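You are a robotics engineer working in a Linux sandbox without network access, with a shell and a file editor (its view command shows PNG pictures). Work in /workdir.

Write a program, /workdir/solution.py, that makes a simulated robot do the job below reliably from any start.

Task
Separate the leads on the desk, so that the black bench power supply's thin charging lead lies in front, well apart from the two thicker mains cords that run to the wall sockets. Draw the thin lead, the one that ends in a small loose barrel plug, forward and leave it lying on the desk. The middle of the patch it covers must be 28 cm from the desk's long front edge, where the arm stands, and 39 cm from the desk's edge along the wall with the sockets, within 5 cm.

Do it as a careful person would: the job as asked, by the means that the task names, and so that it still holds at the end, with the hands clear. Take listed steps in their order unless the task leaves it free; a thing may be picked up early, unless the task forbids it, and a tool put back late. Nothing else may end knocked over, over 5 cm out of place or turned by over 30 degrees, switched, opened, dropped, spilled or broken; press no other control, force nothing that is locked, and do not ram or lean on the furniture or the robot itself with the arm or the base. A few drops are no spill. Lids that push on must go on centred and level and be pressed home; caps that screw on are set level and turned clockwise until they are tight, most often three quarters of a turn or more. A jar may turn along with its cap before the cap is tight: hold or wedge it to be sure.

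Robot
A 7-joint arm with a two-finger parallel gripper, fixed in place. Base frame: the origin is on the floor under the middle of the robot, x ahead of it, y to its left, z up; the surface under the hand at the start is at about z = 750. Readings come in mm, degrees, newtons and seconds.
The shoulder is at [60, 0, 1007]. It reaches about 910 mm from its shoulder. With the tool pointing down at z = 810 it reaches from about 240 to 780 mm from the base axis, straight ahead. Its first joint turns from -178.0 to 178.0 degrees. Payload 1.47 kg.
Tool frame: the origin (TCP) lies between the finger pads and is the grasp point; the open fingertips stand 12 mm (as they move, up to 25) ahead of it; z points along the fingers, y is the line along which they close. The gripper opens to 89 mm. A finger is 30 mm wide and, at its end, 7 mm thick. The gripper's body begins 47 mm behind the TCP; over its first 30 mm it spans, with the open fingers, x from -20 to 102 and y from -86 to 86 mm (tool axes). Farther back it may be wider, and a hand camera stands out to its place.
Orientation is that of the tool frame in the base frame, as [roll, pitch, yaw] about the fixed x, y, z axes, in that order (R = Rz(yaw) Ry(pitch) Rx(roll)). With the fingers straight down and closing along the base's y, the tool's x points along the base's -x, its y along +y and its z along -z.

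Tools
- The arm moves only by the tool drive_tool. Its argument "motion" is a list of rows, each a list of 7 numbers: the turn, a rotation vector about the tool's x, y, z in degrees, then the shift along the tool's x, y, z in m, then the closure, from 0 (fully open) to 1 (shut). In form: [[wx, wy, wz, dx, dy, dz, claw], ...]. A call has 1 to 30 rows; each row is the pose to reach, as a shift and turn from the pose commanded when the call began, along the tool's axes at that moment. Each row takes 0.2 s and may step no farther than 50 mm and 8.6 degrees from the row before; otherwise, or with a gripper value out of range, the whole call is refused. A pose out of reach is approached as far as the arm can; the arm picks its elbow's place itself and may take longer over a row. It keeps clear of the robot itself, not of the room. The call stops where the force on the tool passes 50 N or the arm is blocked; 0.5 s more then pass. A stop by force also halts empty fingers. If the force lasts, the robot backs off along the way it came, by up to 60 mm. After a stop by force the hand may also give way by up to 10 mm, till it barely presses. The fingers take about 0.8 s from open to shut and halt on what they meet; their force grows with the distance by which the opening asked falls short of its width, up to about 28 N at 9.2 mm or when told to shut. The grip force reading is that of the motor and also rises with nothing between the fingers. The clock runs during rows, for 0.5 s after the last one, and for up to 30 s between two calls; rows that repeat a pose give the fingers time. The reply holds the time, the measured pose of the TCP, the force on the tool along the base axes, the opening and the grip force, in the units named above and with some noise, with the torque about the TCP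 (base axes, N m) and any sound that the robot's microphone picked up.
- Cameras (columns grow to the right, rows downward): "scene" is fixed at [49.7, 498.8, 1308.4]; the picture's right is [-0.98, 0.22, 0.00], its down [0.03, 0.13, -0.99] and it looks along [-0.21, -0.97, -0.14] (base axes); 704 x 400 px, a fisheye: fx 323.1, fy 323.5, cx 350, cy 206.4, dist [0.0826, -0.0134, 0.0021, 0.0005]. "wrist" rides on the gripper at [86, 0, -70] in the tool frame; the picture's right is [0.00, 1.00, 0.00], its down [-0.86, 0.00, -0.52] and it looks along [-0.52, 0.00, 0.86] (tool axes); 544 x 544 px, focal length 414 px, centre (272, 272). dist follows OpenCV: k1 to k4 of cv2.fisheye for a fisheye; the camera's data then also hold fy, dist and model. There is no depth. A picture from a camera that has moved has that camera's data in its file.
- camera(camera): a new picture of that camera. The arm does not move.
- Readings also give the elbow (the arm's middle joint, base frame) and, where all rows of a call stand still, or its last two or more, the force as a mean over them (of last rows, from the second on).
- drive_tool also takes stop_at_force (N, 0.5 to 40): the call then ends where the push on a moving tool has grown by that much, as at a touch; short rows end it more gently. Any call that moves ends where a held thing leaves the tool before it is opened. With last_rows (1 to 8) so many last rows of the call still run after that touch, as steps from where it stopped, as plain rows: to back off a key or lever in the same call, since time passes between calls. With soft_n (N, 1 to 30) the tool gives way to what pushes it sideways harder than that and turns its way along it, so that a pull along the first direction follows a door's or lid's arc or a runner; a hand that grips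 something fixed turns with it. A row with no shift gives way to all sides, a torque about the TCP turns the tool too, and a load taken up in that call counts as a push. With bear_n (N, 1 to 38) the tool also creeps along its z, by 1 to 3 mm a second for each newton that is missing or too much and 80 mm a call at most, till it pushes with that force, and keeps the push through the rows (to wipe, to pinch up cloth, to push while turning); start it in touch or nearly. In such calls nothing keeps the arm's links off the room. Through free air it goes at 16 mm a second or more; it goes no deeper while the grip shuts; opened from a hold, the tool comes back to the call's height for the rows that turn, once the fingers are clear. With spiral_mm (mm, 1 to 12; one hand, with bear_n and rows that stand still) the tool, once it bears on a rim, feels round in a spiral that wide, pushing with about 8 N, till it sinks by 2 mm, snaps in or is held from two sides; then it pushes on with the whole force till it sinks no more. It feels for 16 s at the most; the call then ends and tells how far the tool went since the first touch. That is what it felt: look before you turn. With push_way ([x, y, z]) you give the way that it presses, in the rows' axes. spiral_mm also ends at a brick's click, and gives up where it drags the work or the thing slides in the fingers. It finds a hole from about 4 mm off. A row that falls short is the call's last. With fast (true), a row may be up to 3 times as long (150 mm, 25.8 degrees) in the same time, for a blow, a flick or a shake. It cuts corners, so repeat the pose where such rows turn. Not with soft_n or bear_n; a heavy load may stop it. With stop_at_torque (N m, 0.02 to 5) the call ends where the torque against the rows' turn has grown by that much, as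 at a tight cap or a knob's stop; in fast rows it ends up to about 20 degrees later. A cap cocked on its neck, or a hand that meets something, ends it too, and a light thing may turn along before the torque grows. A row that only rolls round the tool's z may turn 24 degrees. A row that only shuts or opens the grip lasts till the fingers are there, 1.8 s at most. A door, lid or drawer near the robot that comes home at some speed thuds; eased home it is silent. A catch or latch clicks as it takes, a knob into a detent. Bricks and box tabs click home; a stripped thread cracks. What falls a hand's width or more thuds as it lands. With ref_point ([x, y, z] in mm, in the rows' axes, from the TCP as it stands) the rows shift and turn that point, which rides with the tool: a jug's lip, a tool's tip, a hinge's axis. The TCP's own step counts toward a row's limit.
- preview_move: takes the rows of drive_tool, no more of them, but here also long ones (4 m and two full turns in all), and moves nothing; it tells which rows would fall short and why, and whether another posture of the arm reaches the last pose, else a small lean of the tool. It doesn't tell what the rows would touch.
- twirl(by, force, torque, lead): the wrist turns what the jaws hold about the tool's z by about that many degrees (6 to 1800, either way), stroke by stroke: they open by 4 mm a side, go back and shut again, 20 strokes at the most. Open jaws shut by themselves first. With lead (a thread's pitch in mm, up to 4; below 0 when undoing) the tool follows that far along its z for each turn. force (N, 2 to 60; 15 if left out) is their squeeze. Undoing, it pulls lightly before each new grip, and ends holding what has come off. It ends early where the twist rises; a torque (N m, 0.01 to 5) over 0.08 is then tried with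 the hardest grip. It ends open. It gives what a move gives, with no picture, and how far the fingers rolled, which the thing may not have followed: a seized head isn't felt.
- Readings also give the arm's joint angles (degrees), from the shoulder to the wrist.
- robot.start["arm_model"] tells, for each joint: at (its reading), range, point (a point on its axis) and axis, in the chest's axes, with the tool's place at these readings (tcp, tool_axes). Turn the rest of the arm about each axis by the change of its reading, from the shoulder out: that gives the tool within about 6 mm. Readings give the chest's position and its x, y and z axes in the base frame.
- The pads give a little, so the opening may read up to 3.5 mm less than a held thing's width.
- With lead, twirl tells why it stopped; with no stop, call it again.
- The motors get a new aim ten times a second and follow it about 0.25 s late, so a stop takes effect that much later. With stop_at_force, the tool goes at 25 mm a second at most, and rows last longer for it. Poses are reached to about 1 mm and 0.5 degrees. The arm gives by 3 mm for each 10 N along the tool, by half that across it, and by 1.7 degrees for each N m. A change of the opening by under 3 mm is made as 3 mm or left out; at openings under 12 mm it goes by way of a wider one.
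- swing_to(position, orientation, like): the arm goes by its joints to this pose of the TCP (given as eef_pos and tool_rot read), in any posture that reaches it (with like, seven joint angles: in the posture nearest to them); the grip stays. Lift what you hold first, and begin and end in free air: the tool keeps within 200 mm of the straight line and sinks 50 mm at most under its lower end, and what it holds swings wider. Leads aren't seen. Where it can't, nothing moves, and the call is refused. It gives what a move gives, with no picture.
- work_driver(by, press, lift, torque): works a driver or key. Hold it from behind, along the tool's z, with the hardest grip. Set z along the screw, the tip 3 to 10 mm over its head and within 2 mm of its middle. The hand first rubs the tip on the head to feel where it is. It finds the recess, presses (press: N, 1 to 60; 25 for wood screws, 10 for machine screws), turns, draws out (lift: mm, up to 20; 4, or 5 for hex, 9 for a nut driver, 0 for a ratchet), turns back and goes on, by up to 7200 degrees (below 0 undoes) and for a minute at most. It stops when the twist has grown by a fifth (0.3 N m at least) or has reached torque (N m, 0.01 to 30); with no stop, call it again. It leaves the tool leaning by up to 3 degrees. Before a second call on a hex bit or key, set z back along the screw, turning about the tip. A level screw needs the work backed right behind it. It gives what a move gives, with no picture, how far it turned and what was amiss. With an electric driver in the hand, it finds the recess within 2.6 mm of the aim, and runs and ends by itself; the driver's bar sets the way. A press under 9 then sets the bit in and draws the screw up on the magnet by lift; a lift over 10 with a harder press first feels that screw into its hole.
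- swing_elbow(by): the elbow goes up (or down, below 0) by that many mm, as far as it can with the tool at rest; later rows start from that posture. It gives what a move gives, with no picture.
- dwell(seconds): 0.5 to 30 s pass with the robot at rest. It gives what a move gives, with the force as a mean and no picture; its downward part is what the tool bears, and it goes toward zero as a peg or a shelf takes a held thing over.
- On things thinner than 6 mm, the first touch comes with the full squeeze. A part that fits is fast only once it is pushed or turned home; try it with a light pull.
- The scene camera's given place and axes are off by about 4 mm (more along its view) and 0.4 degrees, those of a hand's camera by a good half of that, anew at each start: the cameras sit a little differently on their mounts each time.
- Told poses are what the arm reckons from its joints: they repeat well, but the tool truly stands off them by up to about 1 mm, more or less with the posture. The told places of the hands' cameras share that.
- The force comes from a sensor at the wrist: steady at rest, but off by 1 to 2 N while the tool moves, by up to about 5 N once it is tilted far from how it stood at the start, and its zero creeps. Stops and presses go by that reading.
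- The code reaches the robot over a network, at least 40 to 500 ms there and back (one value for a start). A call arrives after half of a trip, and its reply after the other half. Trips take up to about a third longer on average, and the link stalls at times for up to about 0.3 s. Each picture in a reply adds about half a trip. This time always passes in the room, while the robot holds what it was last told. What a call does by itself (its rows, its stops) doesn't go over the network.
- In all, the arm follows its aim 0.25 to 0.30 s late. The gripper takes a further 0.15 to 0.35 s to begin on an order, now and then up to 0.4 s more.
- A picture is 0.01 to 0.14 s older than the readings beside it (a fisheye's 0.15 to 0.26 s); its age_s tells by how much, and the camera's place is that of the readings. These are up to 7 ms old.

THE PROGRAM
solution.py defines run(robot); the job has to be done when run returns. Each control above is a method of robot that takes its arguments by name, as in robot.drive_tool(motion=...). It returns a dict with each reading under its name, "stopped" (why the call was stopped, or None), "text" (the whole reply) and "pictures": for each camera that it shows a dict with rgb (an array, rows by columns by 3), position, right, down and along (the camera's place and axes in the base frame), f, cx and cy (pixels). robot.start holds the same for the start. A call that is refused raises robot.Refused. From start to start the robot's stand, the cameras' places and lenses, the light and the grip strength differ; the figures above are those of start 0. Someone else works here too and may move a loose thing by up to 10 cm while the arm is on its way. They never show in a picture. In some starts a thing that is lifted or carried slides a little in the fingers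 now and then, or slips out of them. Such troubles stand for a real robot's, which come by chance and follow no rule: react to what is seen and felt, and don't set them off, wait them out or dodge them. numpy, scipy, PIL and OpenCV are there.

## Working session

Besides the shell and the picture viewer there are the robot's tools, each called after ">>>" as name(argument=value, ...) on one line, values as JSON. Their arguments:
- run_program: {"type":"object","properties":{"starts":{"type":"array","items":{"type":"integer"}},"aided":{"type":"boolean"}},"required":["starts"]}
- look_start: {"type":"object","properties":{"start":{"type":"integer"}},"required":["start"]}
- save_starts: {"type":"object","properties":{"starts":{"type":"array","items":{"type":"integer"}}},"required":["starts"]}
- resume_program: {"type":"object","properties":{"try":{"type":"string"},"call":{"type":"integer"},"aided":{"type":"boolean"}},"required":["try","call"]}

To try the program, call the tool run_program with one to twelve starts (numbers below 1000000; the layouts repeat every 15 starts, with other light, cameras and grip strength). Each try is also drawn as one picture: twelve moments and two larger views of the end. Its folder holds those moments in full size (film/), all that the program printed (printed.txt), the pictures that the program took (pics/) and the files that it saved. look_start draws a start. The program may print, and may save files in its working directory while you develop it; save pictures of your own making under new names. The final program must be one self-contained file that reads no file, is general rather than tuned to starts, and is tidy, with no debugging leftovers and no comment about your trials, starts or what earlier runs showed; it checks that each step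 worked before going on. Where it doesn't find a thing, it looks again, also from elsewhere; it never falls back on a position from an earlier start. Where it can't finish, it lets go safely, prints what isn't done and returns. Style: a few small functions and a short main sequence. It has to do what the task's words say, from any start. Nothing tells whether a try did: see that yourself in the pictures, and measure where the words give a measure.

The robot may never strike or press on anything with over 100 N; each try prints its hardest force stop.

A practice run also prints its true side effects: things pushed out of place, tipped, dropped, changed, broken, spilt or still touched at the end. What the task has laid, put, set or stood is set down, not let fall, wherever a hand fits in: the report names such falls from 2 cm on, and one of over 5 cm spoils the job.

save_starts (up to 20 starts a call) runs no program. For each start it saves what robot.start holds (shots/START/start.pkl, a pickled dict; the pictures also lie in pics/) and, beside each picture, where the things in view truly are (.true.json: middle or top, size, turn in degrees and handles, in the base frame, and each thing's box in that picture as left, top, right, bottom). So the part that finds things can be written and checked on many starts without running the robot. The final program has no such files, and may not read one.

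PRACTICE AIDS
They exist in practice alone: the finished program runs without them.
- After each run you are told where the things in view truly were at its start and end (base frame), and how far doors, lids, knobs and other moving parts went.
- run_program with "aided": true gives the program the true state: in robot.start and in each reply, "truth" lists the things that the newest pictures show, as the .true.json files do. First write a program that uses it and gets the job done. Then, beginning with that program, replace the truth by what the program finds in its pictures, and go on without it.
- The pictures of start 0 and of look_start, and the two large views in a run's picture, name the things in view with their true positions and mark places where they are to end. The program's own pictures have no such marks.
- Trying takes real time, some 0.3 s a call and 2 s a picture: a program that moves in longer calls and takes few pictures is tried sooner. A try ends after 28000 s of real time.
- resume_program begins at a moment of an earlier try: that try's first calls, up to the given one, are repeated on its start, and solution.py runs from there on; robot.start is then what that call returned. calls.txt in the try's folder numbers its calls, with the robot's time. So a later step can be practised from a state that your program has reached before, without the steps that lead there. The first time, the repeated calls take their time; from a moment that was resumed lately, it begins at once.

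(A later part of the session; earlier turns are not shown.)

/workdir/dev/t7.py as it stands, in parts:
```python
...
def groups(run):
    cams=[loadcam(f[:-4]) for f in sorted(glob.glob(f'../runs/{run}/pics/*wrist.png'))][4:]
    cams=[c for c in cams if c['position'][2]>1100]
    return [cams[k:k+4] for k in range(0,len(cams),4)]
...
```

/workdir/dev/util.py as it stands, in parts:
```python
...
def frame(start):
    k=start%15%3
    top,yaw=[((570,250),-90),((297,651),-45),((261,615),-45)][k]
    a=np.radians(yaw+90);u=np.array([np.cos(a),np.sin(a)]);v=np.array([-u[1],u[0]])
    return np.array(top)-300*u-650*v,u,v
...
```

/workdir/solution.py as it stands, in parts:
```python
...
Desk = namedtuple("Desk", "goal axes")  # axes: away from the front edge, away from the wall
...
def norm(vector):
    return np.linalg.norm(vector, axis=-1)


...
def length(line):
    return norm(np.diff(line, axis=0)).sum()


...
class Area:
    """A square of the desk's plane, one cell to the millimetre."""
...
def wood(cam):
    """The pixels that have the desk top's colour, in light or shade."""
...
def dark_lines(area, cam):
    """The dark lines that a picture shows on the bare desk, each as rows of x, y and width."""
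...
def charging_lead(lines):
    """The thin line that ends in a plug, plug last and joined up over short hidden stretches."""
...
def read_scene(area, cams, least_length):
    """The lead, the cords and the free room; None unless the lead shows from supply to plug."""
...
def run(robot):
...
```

View /workdir/runs/009_start3/film.png

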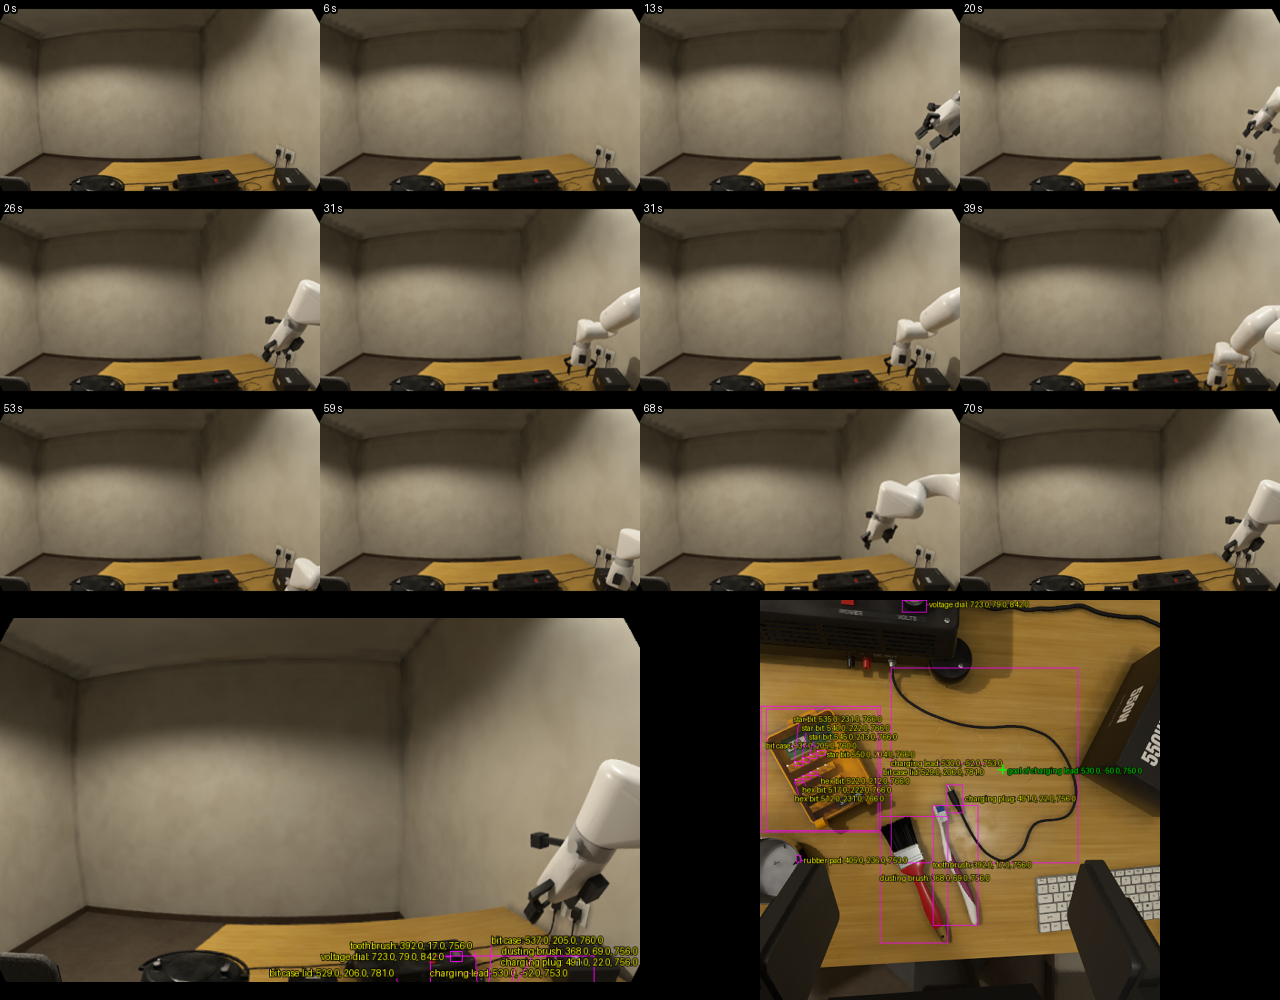

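>>> run_program(starts=[6,7,8,9,10,11,12,13,14])

```text
start 6: the program ran to its end; ended at 79 s after 37 calls; force stops 0; side effects: none; picture: runs/010_start6/film.png
truly, at the start (base frame, mm): charging lead middle [665.0, -31.0, 753.0]; repair desk top [570.0, 250.0, 750.0], turned -90.0 degrees; carton flap middle [581.0, -293.0, 848.0], turned to -0.0 degrees (shut 0.0, open 120.0); spare netbook keyboard middle [335.0, -230.0, 752.0], turned -86.0 degrees; power unit carton middle [585.0, -285.0, 799.0], turned -28.0 degrees; bench power supply plug middle [750.0, -438.0, 880.0], turned 180.0 degrees; toothbrush middle [392.0, 17.0, 756.0], turned 21.0 degrees
truly, at the end (base frame, mm): charging lead middle [540.0, -51.0, 753.0]; repair desk top [570.0, 250.0, 750.0], turned -90.0 degrees; dusting brush middle [368.0, 69.0, 756.0], turned 23.0 degrees; toothbrush middle [392.0, 17.0, 756.0], turned 21.0 degrees; charging plug middle [519.0, 19.0, 756.0], turned -60.0 degrees; bit case lid middle [529.0, 206.0, 781.0], turned to -0.0 degrees (shut 0.0, open 125.0); voltage dial middle [723.0, 78.0, 842.0], turned to 0.0 degrees (shut 0.0, open 240.0); star bit middle [550.0, 204.0, 766.0], turned -62.0 degrees; bit case middle [537.0, 205.0, 760.0], turned -62.0 degrees; star bit middle [545.0, 213.0, 766.0], turned -62.0 degrees; hex bit middle [512.0, 231.0, 766.0], turned -62.0 degrees; star bit middle [540.0, 222.0, 766.0], turned -62.0 degrees; star bit middle [535.0, 231.0, 766.0], turned -62.0 degrees; power supply switch middle [721.0, 153.0, 837.0], turned to -12.0 degrees (shut -12.0, open 12.0); star bit middle [530.0, 240.0, 766.0], turned -62.0 degrees; rubber pad middle [405.0, 236.0, 753.0], turned -5.0 degrees
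truly, parts that move: carton flap turns from 0 (shut) to 120 (open) degrees: -0 at the start, -0 to -0 on the way, -0 at the end; bit case lid turns from 0 (shut) to 125 (open) degrees: -0 at the start, -0 to -0 on the way, -0 at the end; voltage dial turns from 0 (shut) to 240 (open) degrees: 0 at the start, 0 to 0 on the way, 0 at the end; power supply switch turns from -12 (shut) to 12 (open) degrees: -12 at the start, -12 to -12 on the way, -12 at the end
Done: the lead's middle lies 288 mm from the front edge and 386 mm from the edge at the wall; the lead is 151 mm from the mains cords.

start 7: the program ran to its end; ended at 79 s after 37 calls; force stops 0; side effects: none; picture: runs/010_start7/film.png
truly, at the start (base frame, mm): charging lead middle [562.0, 519.0, 753.0]; repair desk top [297.0, 651.0, 750.0], turned -45.0 degrees; spare netbook keyboard middle [470.0, 145.0, 752.0], turned -41.0 degrees; toothbrush middle [336.0, 360.0, 756.0], turned 66.0 degrees; dusting brush middle [282.0, 379.0, 756.0], turned 68.0 degrees; carton flap middle [688.0, 275.0, 848.0], turned to -0.0 degrees (shut 0.0, open 120.0); power unit carton middle [686.0, 283.0, 799.0], turned 17.0 degrees
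truly, at the end (base frame, mm): charging lead middle [478.0, 406.0, 753.0]; repair desk top [297.0, 651.0, 750.0], turned -45.0 degrees; charging plug middle [408.0, 437.0, 756.0], turned -20.0 degrees; dusting brush middle [282.0, 379.0, 756.0], turned 68.0 degrees; toothbrush middle [336.0, 360.0, 756.0], turned 66.0 degrees; bit case lid middle [299.0, 591.0, 781.0], turned to -0.0 degrees (shut 0.0, open 125.0); flat bit middle [304.0, 564.0, 766.0], turned -16.0 degrees; hex bit middle [309.0, 584.0, 766.0], turned -16.0 degrees; flat bit middle [273.0, 573.0, 766.0], turned -16.0 degrees; voltage dial middle [526.0, 638.0, 842.0], turned to 0.0 degrees (shut 0.0, open 240.0); hex bit middle [299.0, 587.0, 766.0], turned -16.0 degrees; flat bit middle [263.0, 576.0, 766.0], turned -16.0 degrees; hex bit middle [289.0, 590.0, 766.0], turned -16.0 degrees; star bit middle [315.0, 604.0, 766.0], turned -16.0 degrees; hex bit middle [279.0, 593.0, 766.0], turned -16.0 degrees; bit case middle [305.0, 595.0, 760.0], turned -16.0 degrees
truly, parts that move: carton flap turns from 0 (shut) to 120 (open) degrees: -0 at the start, -0 to -0 on the way, -0 at the end; bit case lid turns from 0 (shut) to 125 (open) degrees: -0 at the start, -0 to -0 on the way, -0 at the end; voltage dial turns from 0 (shut) to 240 (open) degrees: 0 at the start, 0 to 0 on the way, 0 at the end; power supply switch turns from -12 (shut) to 12 (open) degrees: -12 at the start, -12 to -12 on the way, -12 at the end
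Done: the lead's middle lies 277 mm from the front edge and 391 mm from the edge at the wall; the lead is 154 mm from the mains cords.

start 8: the program ran to its end; ended at 69 s after 37 calls; force stops 0; side effects: none; picture: runs/010_start8/film.png
truly, at the start (base frame, mm): charging lead middle [527.0, 484.0, 753.0]; carton flap middle [653.0, 240.0, 848.0], turned to -0.0 degrees (shut 0.0, open 120.0); power unit carton middle [650.0, 248.0, 799.0], turned 17.0 degrees; spare netbook keyboard middle [435.0, 110.0, 752.0], turned -41.0 degrees; toothbrush middle [300.0, 325.0, 756.0], turned 66.0 degrees; dusting brush middle [246.0, 344.0, 756.0], turned 68.0 degrees; charging plug middle [386.0, 514.0, 756.0], turned 53.0 degrees; voltage dial middle [491.0, 602.0, 842.0], turned to 0.0 degrees (shut 0.0, open 240.0); bench power supply cord middle [747.0, 413.0, 764.0]; bench power supply plug middle [875.0, 256.0, 880.0], turned -135.0 degrees
truly, at the end (base frame, mm): charging lead middle [443.0, 371.0, 753.0]; repair desk top [261.0, 615.0, 750.0], turned -45.0 degrees; charging plug middle [368.0, 403.0, 756.0], turned -15.0 degrees; dusting brush middle [246.0, 344.0, 756.0], turned 68.0 degrees; toothbrush middle [300.0, 325.0, 756.0], turned 66.0 degrees; bit case lid middle [264.0, 555.0, 781.0], turned to -0.0 degrees (shut 0.0, open 125.0); cross bit middle [242.0, 515.0, 766.0], turned -16.0 degrees; cross bit middle [232.0, 518.0, 766.0], turned -16.0 degrees; flat bit middle [248.0, 535.0, 766.0], turned -16.0 degrees; cross bit middle [222.0, 521.0, 766.0], turned -16.0 degrees; hex bit middle [274.0, 549.0, 766.0], turned -16.0 degrees; voltage dial middle [491.0, 602.0, 842.0], turned to 0.0 degrees (shut 0.0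, open 240.0); hex bit middle [254.0, 555.0, 766.0], turned -16.0 degrees; hex bit middle [244.0, 557.0, 766.0], turned -16.0 degrees; bit case middle [270.0, 560.0, 760.0], turned -16.0 degrees; star bit middle [270.0, 571.0, 766.0], turned -16.0 degrees
truly, parts that move: carton flap turns from 0 (shut) to 120 (open) degrees: -0 at the start, -0 to -0 on the way, -0 at the end; voltage dial turns from 0 (shut) to 240 (open) degrees: 0 at the start, 0 to 0 on the way, 0 at the end; bit case lid turns from 0 (shut) to 125 (open) degrees: -0 at the start, -0 to -0 on the way, -0 at the end; power supply switch turns from -12 (shut) to 12 (open) degrees: -12 at the start, -12 to -12 on the way, -12 at the end
Done: the lead's middle lies 277 mm from the front edge and 391 mm from the edge at the wall; the lead is 148 mm from the mains cords.

start 9: the program ran to its end; ended at 68 s after 37 calls; force stops 0; side effects: none; picture: runs/010_start9/film.png
truly, at the start (base frame, mm): charging lead middle [665.0, -31.0, 753.0]; toothbrush middle [392.0, 17.0, 756.0], turned 21.0 degrees; dusting brush middle [368.0, 69.0, 756.0], turned 23.0 degrees; carton flap middle [581.0, -293.0, 848.0], turned to -0.0 degrees (shut 0.0, open 120.0); charging plug middle [586.0, 90.0, 756.0], turned 8.0 degrees; spare netbook keyboard middle [335.0, -230.0, 752.0], turned -86.0 degrees; power unit carton middle [585.0, -285.0, 799.0], turned -28.0 degrees; voltage dial middle [723.0, 78.0, 842.0], turned to 0.0 degrees (shut 0.0, open 240.0); bit case lid middle [529.0, 206.0, 781.0], turned to -0.0 degrees (shut 0.0, open 125.0); bit case middle [537.0, 205.0, 760.0], turned -62.0 degrees; power supply switch middle [721.0, 153.0, 837.0], turned to -12.0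 degrees (shut -12.0, open 12.0); bench power supply cord middle [770.0, -237.0, 764.0]; bench power supply middle [755.0, 188.0, 792.0], turned -91.0 degrees
truly, at the end (base frame, mm): charging lead middle [538.0, -51.0, 753.0]; repair desk top [570.0, 250.0, 750.0], turned -90.0 degrees; dusting brush middle [368.0, 69.0, 756.0], turned 23.0 degrees; charging plug middle [518.0, 14.0, 756.0], turned -60.0 degrees; toothbrush middle [392.0, 17.0, 756.0], turned 21.0 degrees; bit case lid middle [529.0, 206.0, 781.0], turned to -0.0 degrees (shut 0.0, open 125.0); voltage dial middle [723.0, 78.0, 842.0], turned to 0.0 degrees (shut 0.0, open 240.0); hex bit middle [527.0, 203.0, 766.0], turned -62.0 degrees; hex bit middle [522.0, 212.0, 766.0], turned -62.0 degrees; star bit middle [550.0, 204.0, 766.0], turned -62.0 degrees; hex bit middle [517.0, 221.0, 766.0], turned -62.0 degrees; bit case middle [537.0, 205.0, 760.0], turned -62.0 degrees; star bit middle [545.0, 213.0, 766.0], turned -62.0 degrees; hex bit middle [512.0, 231.0, 766.0], turned -62.0 degrees; star bit middle [540.0, 222.0, 766.0], turned -62.0 degrees; power supply switch middle [721.0, 153.0, 837.0], turned to -12.0 degrees (shut -12.0, open 12.0)
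truly, parts that move: carton flap turns from 0 (shut) to 120 (open) degrees: -0 at the start, -0 to -0 on the way, -0 at the end; voltage dial turns from 0 (shut) to 240 (open) degrees: 0 at the start, 0 to 0 on the way, 0 at the end; bit case lid turns from 0 (shut) to 125 (open) degrees: -0 at the start, -0 to -0 on the way, -0 at the end; power supply switch turns from -12 (shut) to 12 (open) degrees: -12 at the start, -12 to -12 on the way, -12 at the end
Done: the lead's middle lies 287 mm from the front edge and 389 mm from the edge at the wall; the lead is 151 mm from the mains cords.

start 10: the program ran to its end; ended at 78 s after 37 calls; force stops 0; side effects: none; picture: runs/010_start10/film.png
truly, at the start (base frame, mm): charging lead middle [562.0, 519.0, 753.0]; repair desk top [297.0, 651.0, 750.0], turned -45.0 degrees; spare netbook keyboard middle [470.0, 145.0, 752.0], turned -41.0 degrees; carton flap middle [688.0, 275.0, 848.0], turned to -0.0 degrees (shut 0.0, open 120.0); power unit carton middle [686.0, 283.0, 799.0], turned 17.0 degrees
truly, at the end (base frame, mm): charging lead middle [480.0, 408.0, 753.0]; repair desk top [297.0, 651.0, 750.0], turned -45.0 degrees; charging plug middle [406.0, 435.0, 756.0], turned -20.0 degrees; dusting brush middle [282.0, 379.0, 756.0], turned 68.0 degrees; toothbrush middle [336.0, 360.0, 756.0], turned 66.0 degrees; bit case lid middle [299.0, 591.0, 781.0], turned to -0.0 degrees (shut 0.0, open 125.0); voltage dial middle [526.0, 638.0, 842.0], turned to 0.0 degrees (shut 0.0, open 240.0); hex bit middle [289.0, 590.0, 766.0], turned -16.0 degrees; hex bit middle [279.0, 593.0, 766.0], turned -16.0 degrees; bit case middle [305.0, 595.0, 760.0], turned -16.0 degrees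; star bit middle [305.0, 607.0, 766.0], turned -16.0 degrees; hex bit middle [269.0, 596.0, 766.0], turned -16.0 degrees; star bit middle [295.0, 610.0, 766.0], turned -16.0 degrees; power supply switch middle [472.0, 689.0, 837.0], turned to -12.0 degrees (shut -12.0, open 12.0); star bit middle [285.0, 613.0, 766.0], turned -16.0 degrees; star bit middle [275.0, 615.0, 766.0], turned -16.0 degrees
truly, parts that move: carton flap turns from 0 (shut) to 120 (open) degrees: -0 at the start, -0 to -0 on the way, -0 at the end; bit case lid turns from 0 (shut) to 125 (open) degrees: -0 at the start, -0 to -0 on the way, -0 at the end; voltage dial turns from 0 (shut) to 240 (open) degrees: 0 at the start, 0 to 0 on the way, 0 at the end; power supply switch turns from -12 (shut) to 12 (open) degrees: -12 at the start, -12 to -12 on the way, -12 at the end
Done: the lead's middle lies 277 mm from the front edge and 389 mm from the edge at the wall; the lead is 150 mm from the mains cords.

start 11: the program ran to its end; ended at 73 s after 37 calls; force stops 0; side effects: none; picture: runs/010_start11/film.png
truly, at the start (base frame, mm): charging lead middle [527.0, 484.0, 753.0]; repair desk top [261.0, 615.0, 750.0], turned -45.0 degrees; dusting brush middle [246.0, 344.0, 756.0], turned 68.0 degrees; toothbrush middle [300.0, 325.0, 756.0], turned 66.0 degrees; rubber pad middle [154.0, 489.0, 753.0], turned 40.0 degrees; screw tin middle [126.0, 501.0, 764.0], turned -45.0 degrees; cross bit middle [222.0, 521.0, 766.0], turned -16.0 degrees; cross bit middle [232.0, 518.0, 766.0], turned -16.0 degrees; cross bit middle [242.0, 515.0, 766.0], turned -16.0 degrees; cross bit middle [252.0, 512.0, 766.0], turned -16.0 degrees; flat bit middle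 [228.0, 541.0, 766.0], turned -16.0 degrees; flat bit middle [238.0, 538.0, 766.0], turned -16.0 degrees; flat bit middle [248.0, 535.0, 766.0], turned -16.0 degrees; flat bit middle [258.0, 532.0, 766.0], turned -16.0 degrees; bit case lid middle [264.0, 555.0, 781.0], turned to -0.0 degrees (shut 0.0, open 125.0); flat bit middle [268.0, 529.0, 766.0], turned -16.0 degrees
truly, at the end (base frame, mm): charging lead middle [451.0, 382.0, 753.0]; repair desk top [261.0, 615.0, 750.0], turned -45.0 degrees; dusting brush middle [246.0, 344.0, 756.0], turned 68.0 degrees; toothbrush middle [300.0, 325.0, 756.0], turned 66.0 degrees; charging plug middle [388.0, 421.0, 756.0], turned -15.0 degrees; bit case lid middle [264.0, 555.0, 781.0], turned to -0.0 degrees (shut 0.0, open 125.0); hex bit middle [274.0, 549.0, 766.0], turned -16.0 degrees; voltage dial middle [491.0, 602.0, 842.0], turned to 0.0 degrees (shut 0.0, open 240.0); flat bit middle [228.0, 541.0, 766.0], turned -16.0 degrees; star bit middle [280.0, 568.0, 766.0], turned -16.0 degrees; hex bit middle [244.0, 557.0, 766.0], turned -16.0 degrees; bit case middle [270.0, 560.0, 760.0], turned -16.0 degrees; star bit middle [270.0, 571.0, 766.0], turned -16.0 degrees; hex bit middle [234.0, 560.0, 766.0], turned -16.0 degrees; star bit middle [260.0, 574.0, 766.0], turned -16.0 degrees; star bit middle [250.0, 577.0, 766.0], turned -16.0 degrees
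truly, parts that move: bit case lid turns from 0 (shut) to 125 (open) degrees: -0 at the start, -0 to -0 on the way, -0 at the end; carton flap turns from 0 (shut) to 120 (open) degrees: -0 at the start, -0 to -0 on the way, -0 at the end; voltage dial turns from 0 (shut) to 240 (open) degrees: 0 at the start, 0 to 0 on the way, 0 at the end; power supply switch turns from -12 (shut) to 12 (open) degrees: -12 at the start, -12 to -12 on the way, -12 at the end
Done: the lead's middle lies 288 mm from the front edge and 390 mm from the edge at the wall; the lead is 156 mm from the mains cords.

start 12: the program ran to its end; ended at 86 s after 37 calls; force stops 0; side effects: none; picture: runs/010_start12/film.png
truly, at the start (base frame, mm): charging lead middle [562.0, 519.0, 753.0]; repair desk top [297.0, 651.0, 750.0], turned -45.0 degrees; spare netbook keyboard middle [470.0, 145.0, 752.0], turned -41.0 degrees; carton flap middle [688.0, 275.0, 848.0], turned to -0.0 degrees (shut 0.0, open 120.0); power unit carton middle [686.0, 283.0, 799.0], turned 17.0 degrees; toothbrush middle [336.0, 360.0, 756.0], turned 66.0 degrees; dusting brush middle [282.0, 379.0, 756.0], turned 68.0 degrees
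truly, at the end (base frame, mm): charging lead middle [476.0, 407.0, 753.0]; repair desk top [297.0, 651.0, 750.0], turned -45.0 degrees; charging plug middle [409.0, 441.0, 756.0], turned -20.0 degrees; dusting brush middle [282.0, 379.0, 756.0], turned 68.0 degrees; toothbrush middle [336.0, 360.0, 756.0], turned 66.0 degrees; bit case lid middle [299.0, 591.0, 781.0], turned to -0.0 degrees (shut 0.0, open 125.0); flat bit middle [304.0, 564.0, 766.0], turned -16.0 degrees; flat bit middle [283.0, 570.0, 766.0], turned -16.0 degrees; voltage dial middle [526.0, 638.0, 842.0], turned to 0.0 degrees (shut 0.0, open 240.0); hex bit middle [299.0, 587.0, 766.0], turned -16.0 degrees; flat bit middle [263.0, 576.0, 766.0], turned -16.0 degrees; hex bit middle [279.0, 593.0, 766.0], turned -16.0 degrees; bit case middle [305.0, 595.0, 760.0], turned -16.0 degrees; star bit middle [305.0, 607.0, 766.0], turned -16.0 degrees; hex bit middle [269.0, 596.0, 766.0], turned -16.0 degrees; star bit middle [295.0, 610.0, 766.0], turned -16.0 degrees
truly, parts that move: carton flap turns from 0 (shut) to 120 (open) degrees: -0 at the start, -0 to -0 on the way, -0 at the end; bit case lid turns from 0 (shut) to 125 (open) degrees: -0 at the start, -0 to -0 on the way, -0 at the end; voltage dial turns from 0 (shut) to 240 (open) degrees: 0 at the start, 0 to 0 on the way, 0 at the end; power supply switch turns from -12 (shut) to 12 (open) degrees: -12 at the start, -12 to -12 on the way, -12 at the end
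Done: the lead's middle lies 277 mm from the front edge and 392 mm from the edge at the wall; the lead is 153 mm from the mains cords.

start 13: the program ran to its end; ended at 88 s after 37 calls; force stops 0; side effects: none; picture: runs/010_start13/film.png
truly, at the start (base frame, mm): charging lead middle [527.0, 484.0, 753.0]; dusting brush middle [246.0, 344.0, 756.0], turned 68.0 degrees; toothbrush middle [300.0, 325.0, 756.0], turned 66.0 degrees; cross bit middle [252.0, 512.0, 766.0], turned -16.0 degrees; cross bit middle [242.0, 515.0, 766.0], turned -16.0 degrees; cross bit middle [232.0, 518.0, 766.0], turned -16.0 degrees; cross bit middle [222.0, 521.0, 766.0], turned -16.0 degrees; rubber pad middle [154.0, 489.0, 753.0], turned 40.0 degrees; case screw middle [146.0, 487.0, 753.0], turned -75.0 degrees; flat bit middle [268.0, 529.0, 766.0], turned -16.0 degrees; bit case lid middle [264.0, 555.0, 781.0], turned to -0.0 degrees (shut 0.0, open 125.0); flat bit middle [258.0, 532.0, 766.0], turned -16.0 degrees; flat bit middle [248.0, 535.0, 766.0], turned -16.0 degrees; flat bit middle [238.0, 538.0, 766.0], turned -16.0 degrees; flat bit middle [228.0, 541.0, 766.0], turned -16.0 degrees; screw tin middle [126.0, 501.0, 764.0], turned -45.0 degrees
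truly, at the end (base frame, mm): charging lead middle [453.0, 381.0, 753.0]; repair desk top [261.0, 615.0, 750.0], turned -45.0 degrees; dusting brush middle [246.0, 344.0, 756.0], turned 68.0 degrees; toothbrush middle [300.0, 325.0, 756.0], turned 66.0 degrees; charging plug middle [390.0, 417.0, 756.0], turned -15.0 degrees; bit case lid middle [264.0, 555.0, 781.0], turned to -0.0 degrees (shut 0.0, open 125.0); cross bit middle [222.0, 521.0, 766.0], turned -16.0 degrees; voltage dial middle [491.0, 602.0, 842.0], turned to 0.0 degrees (shut 0.0, open 240.0); star bit middle [280.0, 568.0, 766.0], turned -16.0 degrees; hex bit middle [244.0, 557.0, 766.0], turned -16.0 degrees; bit case middle [270.0, 560.0, 760.0], turned -16.0 degrees; star bit middle [270.0, 571.0, 766.0], turned -16.0 degrees; star bit middle [260.0, 574.0, 766.0], turned -16.0 degrees; power supply switch middle [436.0, 654.0, 837.0], turned to -12.0 degrees (shut -12.0, open 12.0); star bit middle [250.0, 577.0, 766.0], turned -16.0 degrees; star bit middle [240.0, 580.0, 766.0], turned -16.0 degrees
truly, parts that move: bit case lid turns from 0 (shut) to 125 (open) degrees: -0 at the start, -0 to -0 on the way, -0 at the end; carton flap turns from 0 (shut) to 120 (open) degrees: -0 at the start, -0 to -0 on the way, -0 at the end; voltage dial turns from 0 (shut) to 240 (open) degrees: 0 at the start, 0 to 0 on the way, 0 at the end; power supply switch turns from -12 (shut) to 12 (open) degrees: -12 at the start, -12 to -12 on the way, -12 at the end
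Done: the lead's middle lies 289 mm from the front edge and 387 mm from the edge at the wall; the lead is 152 mm from the mains cords.

start 14: the program ran to its end; ended at 77 s after 37 calls; force stops 0; side effects: none; picture: runs/010_start14/film.png
truly, at the start (base frame, mm): charging lead middle [527.0, 484.0, 753.0]; toothbrush middle [300.0, 325.0, 756.0], turned 66.0 degrees; dusting brush middle [246.0, 344.0, 756.0], turned 68.0 degrees; screw tin middle [126.0, 501.0, 764.0], turned -45.0 degrees; bit case lid middle [264.0, 555.0, 781.0], turned to -0.0 degrees (shut 0.0, open 125.0); bit case middle [270.0, 560.0, 760.0], turned -16.0 degrees; charging plug middle [386.0, 514.0, 756.0], turned 53.0 degrees; spare netbook keyboard middle [435.0, 110.0, 752.0], turned -41.0 degrees; carton flap middle [653.0, 240.0, 848.0], turned to -0.0 degrees (shut 0.0, open 120.0)
truly, at the end (base frame, mm): charging lead middle [454.0, 380.0, 753.0]; repair desk top [261.0, 615.0, 750.0], turned -45.0 degrees; dusting brush middle [246.0, 344.0, 756.0], turned 68.0 degrees; charging plug middle [389.0, 410.0, 756.0], turned -16.0 degrees; toothbrush middle [300.0, 325.0, 756.0], turned 66.0 degrees; bit case lid middle [264.0, 555.0, 781.0], turned to -0.0 degrees (shut 0.0, open 125.0); cross bit middle [242.0, 515.0, 766.0], turned -16.0 degrees; voltage dial middle [491.0, 602.0, 842.0], turned to 0.0 degrees (shut 0.0, open 240.0); hex bit middle [264.0, 552.0, 766.0], turned -16.0 degrees; hex bit middle [254.0, 555.0, 766.0], turned -16.0 degrees; hex bit middle [244.0, 557.0, 766.0], turned -16.0 degrees; bit case middle [270.0, 560.0, 760.0], turned -16.0 degrees; hex bit middle [234.0, 560.0, 766.0], turned -16.0 degrees; star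 bit middle [260.0, 574.0, 766.0], turned -16.0 degrees; power supply switch middle [436.0, 654.0, 837.0], turned to -12.0 degrees (shut -12.0, open 12.0); star bit middle [250.0, 577.0, 766.0], turned -16.0 degrees
truly, parts that move: bit case lid turns from 0 (shut) to 125 (open) degrees: -0 at the start, -0 to -0 on the way, -0 at the end; carton flap turns from 0 (shut) to 120 (open) degrees: -0 at the start, -0 to -0 on the way, -0 at the end; voltage dial turns from 0 (shut) to 240 (open) degrees: 0 at the start, 0 to 0 on the way, 0 at the end; power supply switch turns from -12 (shut) to 12 (open) degrees: -12 at the start, -12 to -12 on the way, -12 at the end
Done: the lead's middle lies 290 mm from the front edge and 386 mm from the edge at the wall; the lead is 147 mm from the mains cords.
```

```bash
cd /workdir/dev && cat > t8.py <<'E'
import sys; sys.path.insert(0,'/workdir')
import util, glob, time, numpy as np, cv2
from util import loadcam, frame
import solution as S
from t7 import groups
from multiprocessing import Pool
def fr(i): return frame({12:1,13:2}.get(i%15,i))
def one(run):
    i=int(run.split('start')[1]); o,u,v=fr(i)
    desk=S.Desk(o+260*u+354*v,np.array([u,v])); area=S.Area(desk.goal,420); out=[]
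    for n,cams in enumerate(groups(run)[:2]):
        c=cams[0]; col=np.median(c['rgb'][S.wood(c)],0)
        s=f"{run[4:]} {n} {col.astype(int)}"
        sc=S.read_scene(area,cams,250)
        for c in cams:
            L=S.dark_lines(area,c); ld=S.charging_lead(L)
            th=[l for l in L if np.median(S.norm(l[:,None,:2]-sc.lead).min(1))<15]; ot=[l for l in L if np.median(S.norm(l[:,None,:2]-sc.lead).min(1))>=15 and len(l)>30]
            b=max(th,key=len); pl=max(b[:9,2].mean(),b[-9:,2].mean())/np.median(b[:,2])
            s+=f" | {0 if ld is None else S.length(ld):.0f} w{np.median(b[:,2]):.1f} p{pl:.1f} c{min([np.median(l[:,2]) for l in ot],default=0):.1f}"
        out.append(s)
    return '\n'.join(out)
if __name__=='__main__':
    runs=[r.split('/')[-1] for p in sys.argv[1:] for r in sorted(glob.glob(f'../runs/{p}*'))]
    with Pool(4) as p: print('\n'.join(p.map(one,runs)))
E
nproc; python3 t8.py 009 010
```

```text
2
start1 0 [147 123  60] | 696 w4.1 p2.4 c0.0 | 686 w3.8 p2.3 c6.1 | 680 w3.7 p2.4 c6.2 | 683 w3.9 p2.4 c7.9
start1 1 [154 130  63] | 696 w3.9 p2.7 c0.0 | 0 w4.2 p1.4 c6.1 | 0 w3.4 p1.2 c6.2 | 687 w3.7 p2.3 c0.0
start3 0 [153 115  51] | 692 w4.4 p2.3 c0.0 | 683 w4.0 p2.2 c6.4 | 680 w3.8 p2.3 c6.5 | 679 w4.1 p2.5 c8.3
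start3 1 [153 115  50] | 692 w4.0 p2.8 c0.0 | 0 w3.8 p1.4 c6.4 | 0 w3.6 p1.3 c6.6 | 679 w3.9 p2.3 c8.3
start4 0 [146 119  62] | 692 w3.8 p2.4 c0.0 | 673 w3.4 p2.5 c5.8 | 676 w3.3 p2.5 c5.9 | 683 w3.7 p2.5 c7.6
start4 1 [146 119  62] | 688 w3.6 p3.0 c0.0 | 0 w3.4 p1.4 c5.7 | 0 w3.0 p1.3 c5.9 | 680 w3.4 p2.6 c7.8
start5 0 [137 110  52] | 700 w4.1 p2.5 c0.0 | 691 w3.7 p2.4 c5.9 | 688 w3.6 p2.4 c6.0 | 687 w3.8 p2.3 c7.7
start5 1 [146 117  56] | 696 w3.8 p2.7 c0.0 | 0 w3.8 p1.4 c5.9 | 0 w3.4 p1.1 c6.2 | 691 w3.7 p2.7 c7.7
start10 0 [147 114  55] | 696 w4.3 p2.3 c0.0 | 687 w3.9 p2.2 c6.2 | 684 w3.9 p2.3 c6.4 | 683 w4.1 p2.2 c8.1
start10 1 [162 126  61] | 692 w4.2 p2.5 c0.0 | 0 w4.4 p1.4 c6.3 | 0 w3.8 p1.0 c6.5 | 679 w4.0 p2.3 c7.9
start11 0 [155 127  63] | 688 w3.5 p2.5 c0.0 | 682 w3.2 p2.7 c5.4 | 676 w3.1 p2.6 c5.5 | 675 w3.3 p2.5 c7.0
start11 1 [159 131  65] | 684 w3.2 p3.0 c0.0 | 0 w3.2 p1.5 c5.4 | 0 w2.9 p1.0 c5.6 | 679 w3.2 p2.5 c7.2
start12 0 [153 117  57] | 700 w3.9 p2.5 c0.0 | 695 w3.6 p2.4 c5.8 | 684 w3.6 p2.4 c6.2 | 691 w3.7 p2.2 c0.0
start12 1 [145 111  53] | 696 w3.8 p2.7 c0.0 | 0 w3.8 p1.4 c5.8 | 0 w3.3 p1.0 c6.1 | 691 w3.6 p2.2 c7.7
start13 0 [134 112  58] | 684 w3.9 p2.6 c0.0 | 671 w3.6 p2.5 c6.0 | 672 w3.4 p2.5 c6.1 | 675 w3.7 p2.5 c7.7
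start13 1 [122 102  52] | 688 w3.5 p3.0 c0.0 | 0 w3.3 p1.4 c6.0 | 0 w3.2 p1.2 c6.1 | 675 w3.4 p2.7 c7.7
start14 0 [145 107  47] | 688 w3.2 p2.7 c0.0 | 684 w2.9 p2.8 c5.2 | 676 w2.8 p2.7 c5.3 | 675 w3.1 p2.7 c6.9
start14 1 [139 102  45] | 688 w3.0 p3.1 c0.0 | 0 w2.8 p1.6 c5.3 | 0 w2.5 p1.1 c5.3 | 675 w2.8 p2.9 c6.6
start6 0 [176 148  70] | 680 w3.1 p2.8 c0.0 | 684 w2.9 p2.7 c5.1 | 668 w2.8 p2.8 c5.2 | 671 w2.9 p2.7 c6.6
start6 1 [172 144  68] | 684 w2.9 p3.0 c0.0 | 0 w2.8 p1.5 c5.0 | 0 w2.6 p1.2 c5.1 | 676 w2.8 p2.6 c6.5
start7 0 [156 118  54] | 700 w3.7 p2.4 c0.0 | 691 w3.4 p2.6 c5.7 | 684 w3.3 p2.6 c5.8 | 687 w3.6 p2.5 c0.0
start7 1 [149 113  51] | 696 w3.6 p2.8 c0.0 | 0 w3.3 p1.4 c5.7 | 0 w3.0 p1.2 c5.8 | 687 w3.4 p2.6 c0.0
start8 0 [137 101  47] | 692 w3.4 p2.7 c0.0 | 692 w3.0 p2.7 c5.4 | 680 w2.9 p2.8 c5.3 | 683 w3.2 p2.6 c7.1
start8 1 [154 115  54] | 692 w3.3 p3.0 c0.0 | 0 w3.1 p1.3 c5.4 | 0 w2.7 p1.1 c5.4 | 683 w3.0 p2.7 c7.0
start9 0 [167 131  65] | 684 w3.9 p2.5 c7.0 | 679 w3.6 p2.4 c5.9 | 684 w3.5 p2.4 c6.1 | 683 w3.7 p2.3 c7.7
start9 1 [155 122  60] | 688 w3.7 p2.7 c0.0 | 646 w3.6 p1.5 c5.9 | 0 w3.4 p1.2 c6.1 | 684 w3.6 p2.6 c7.5
```

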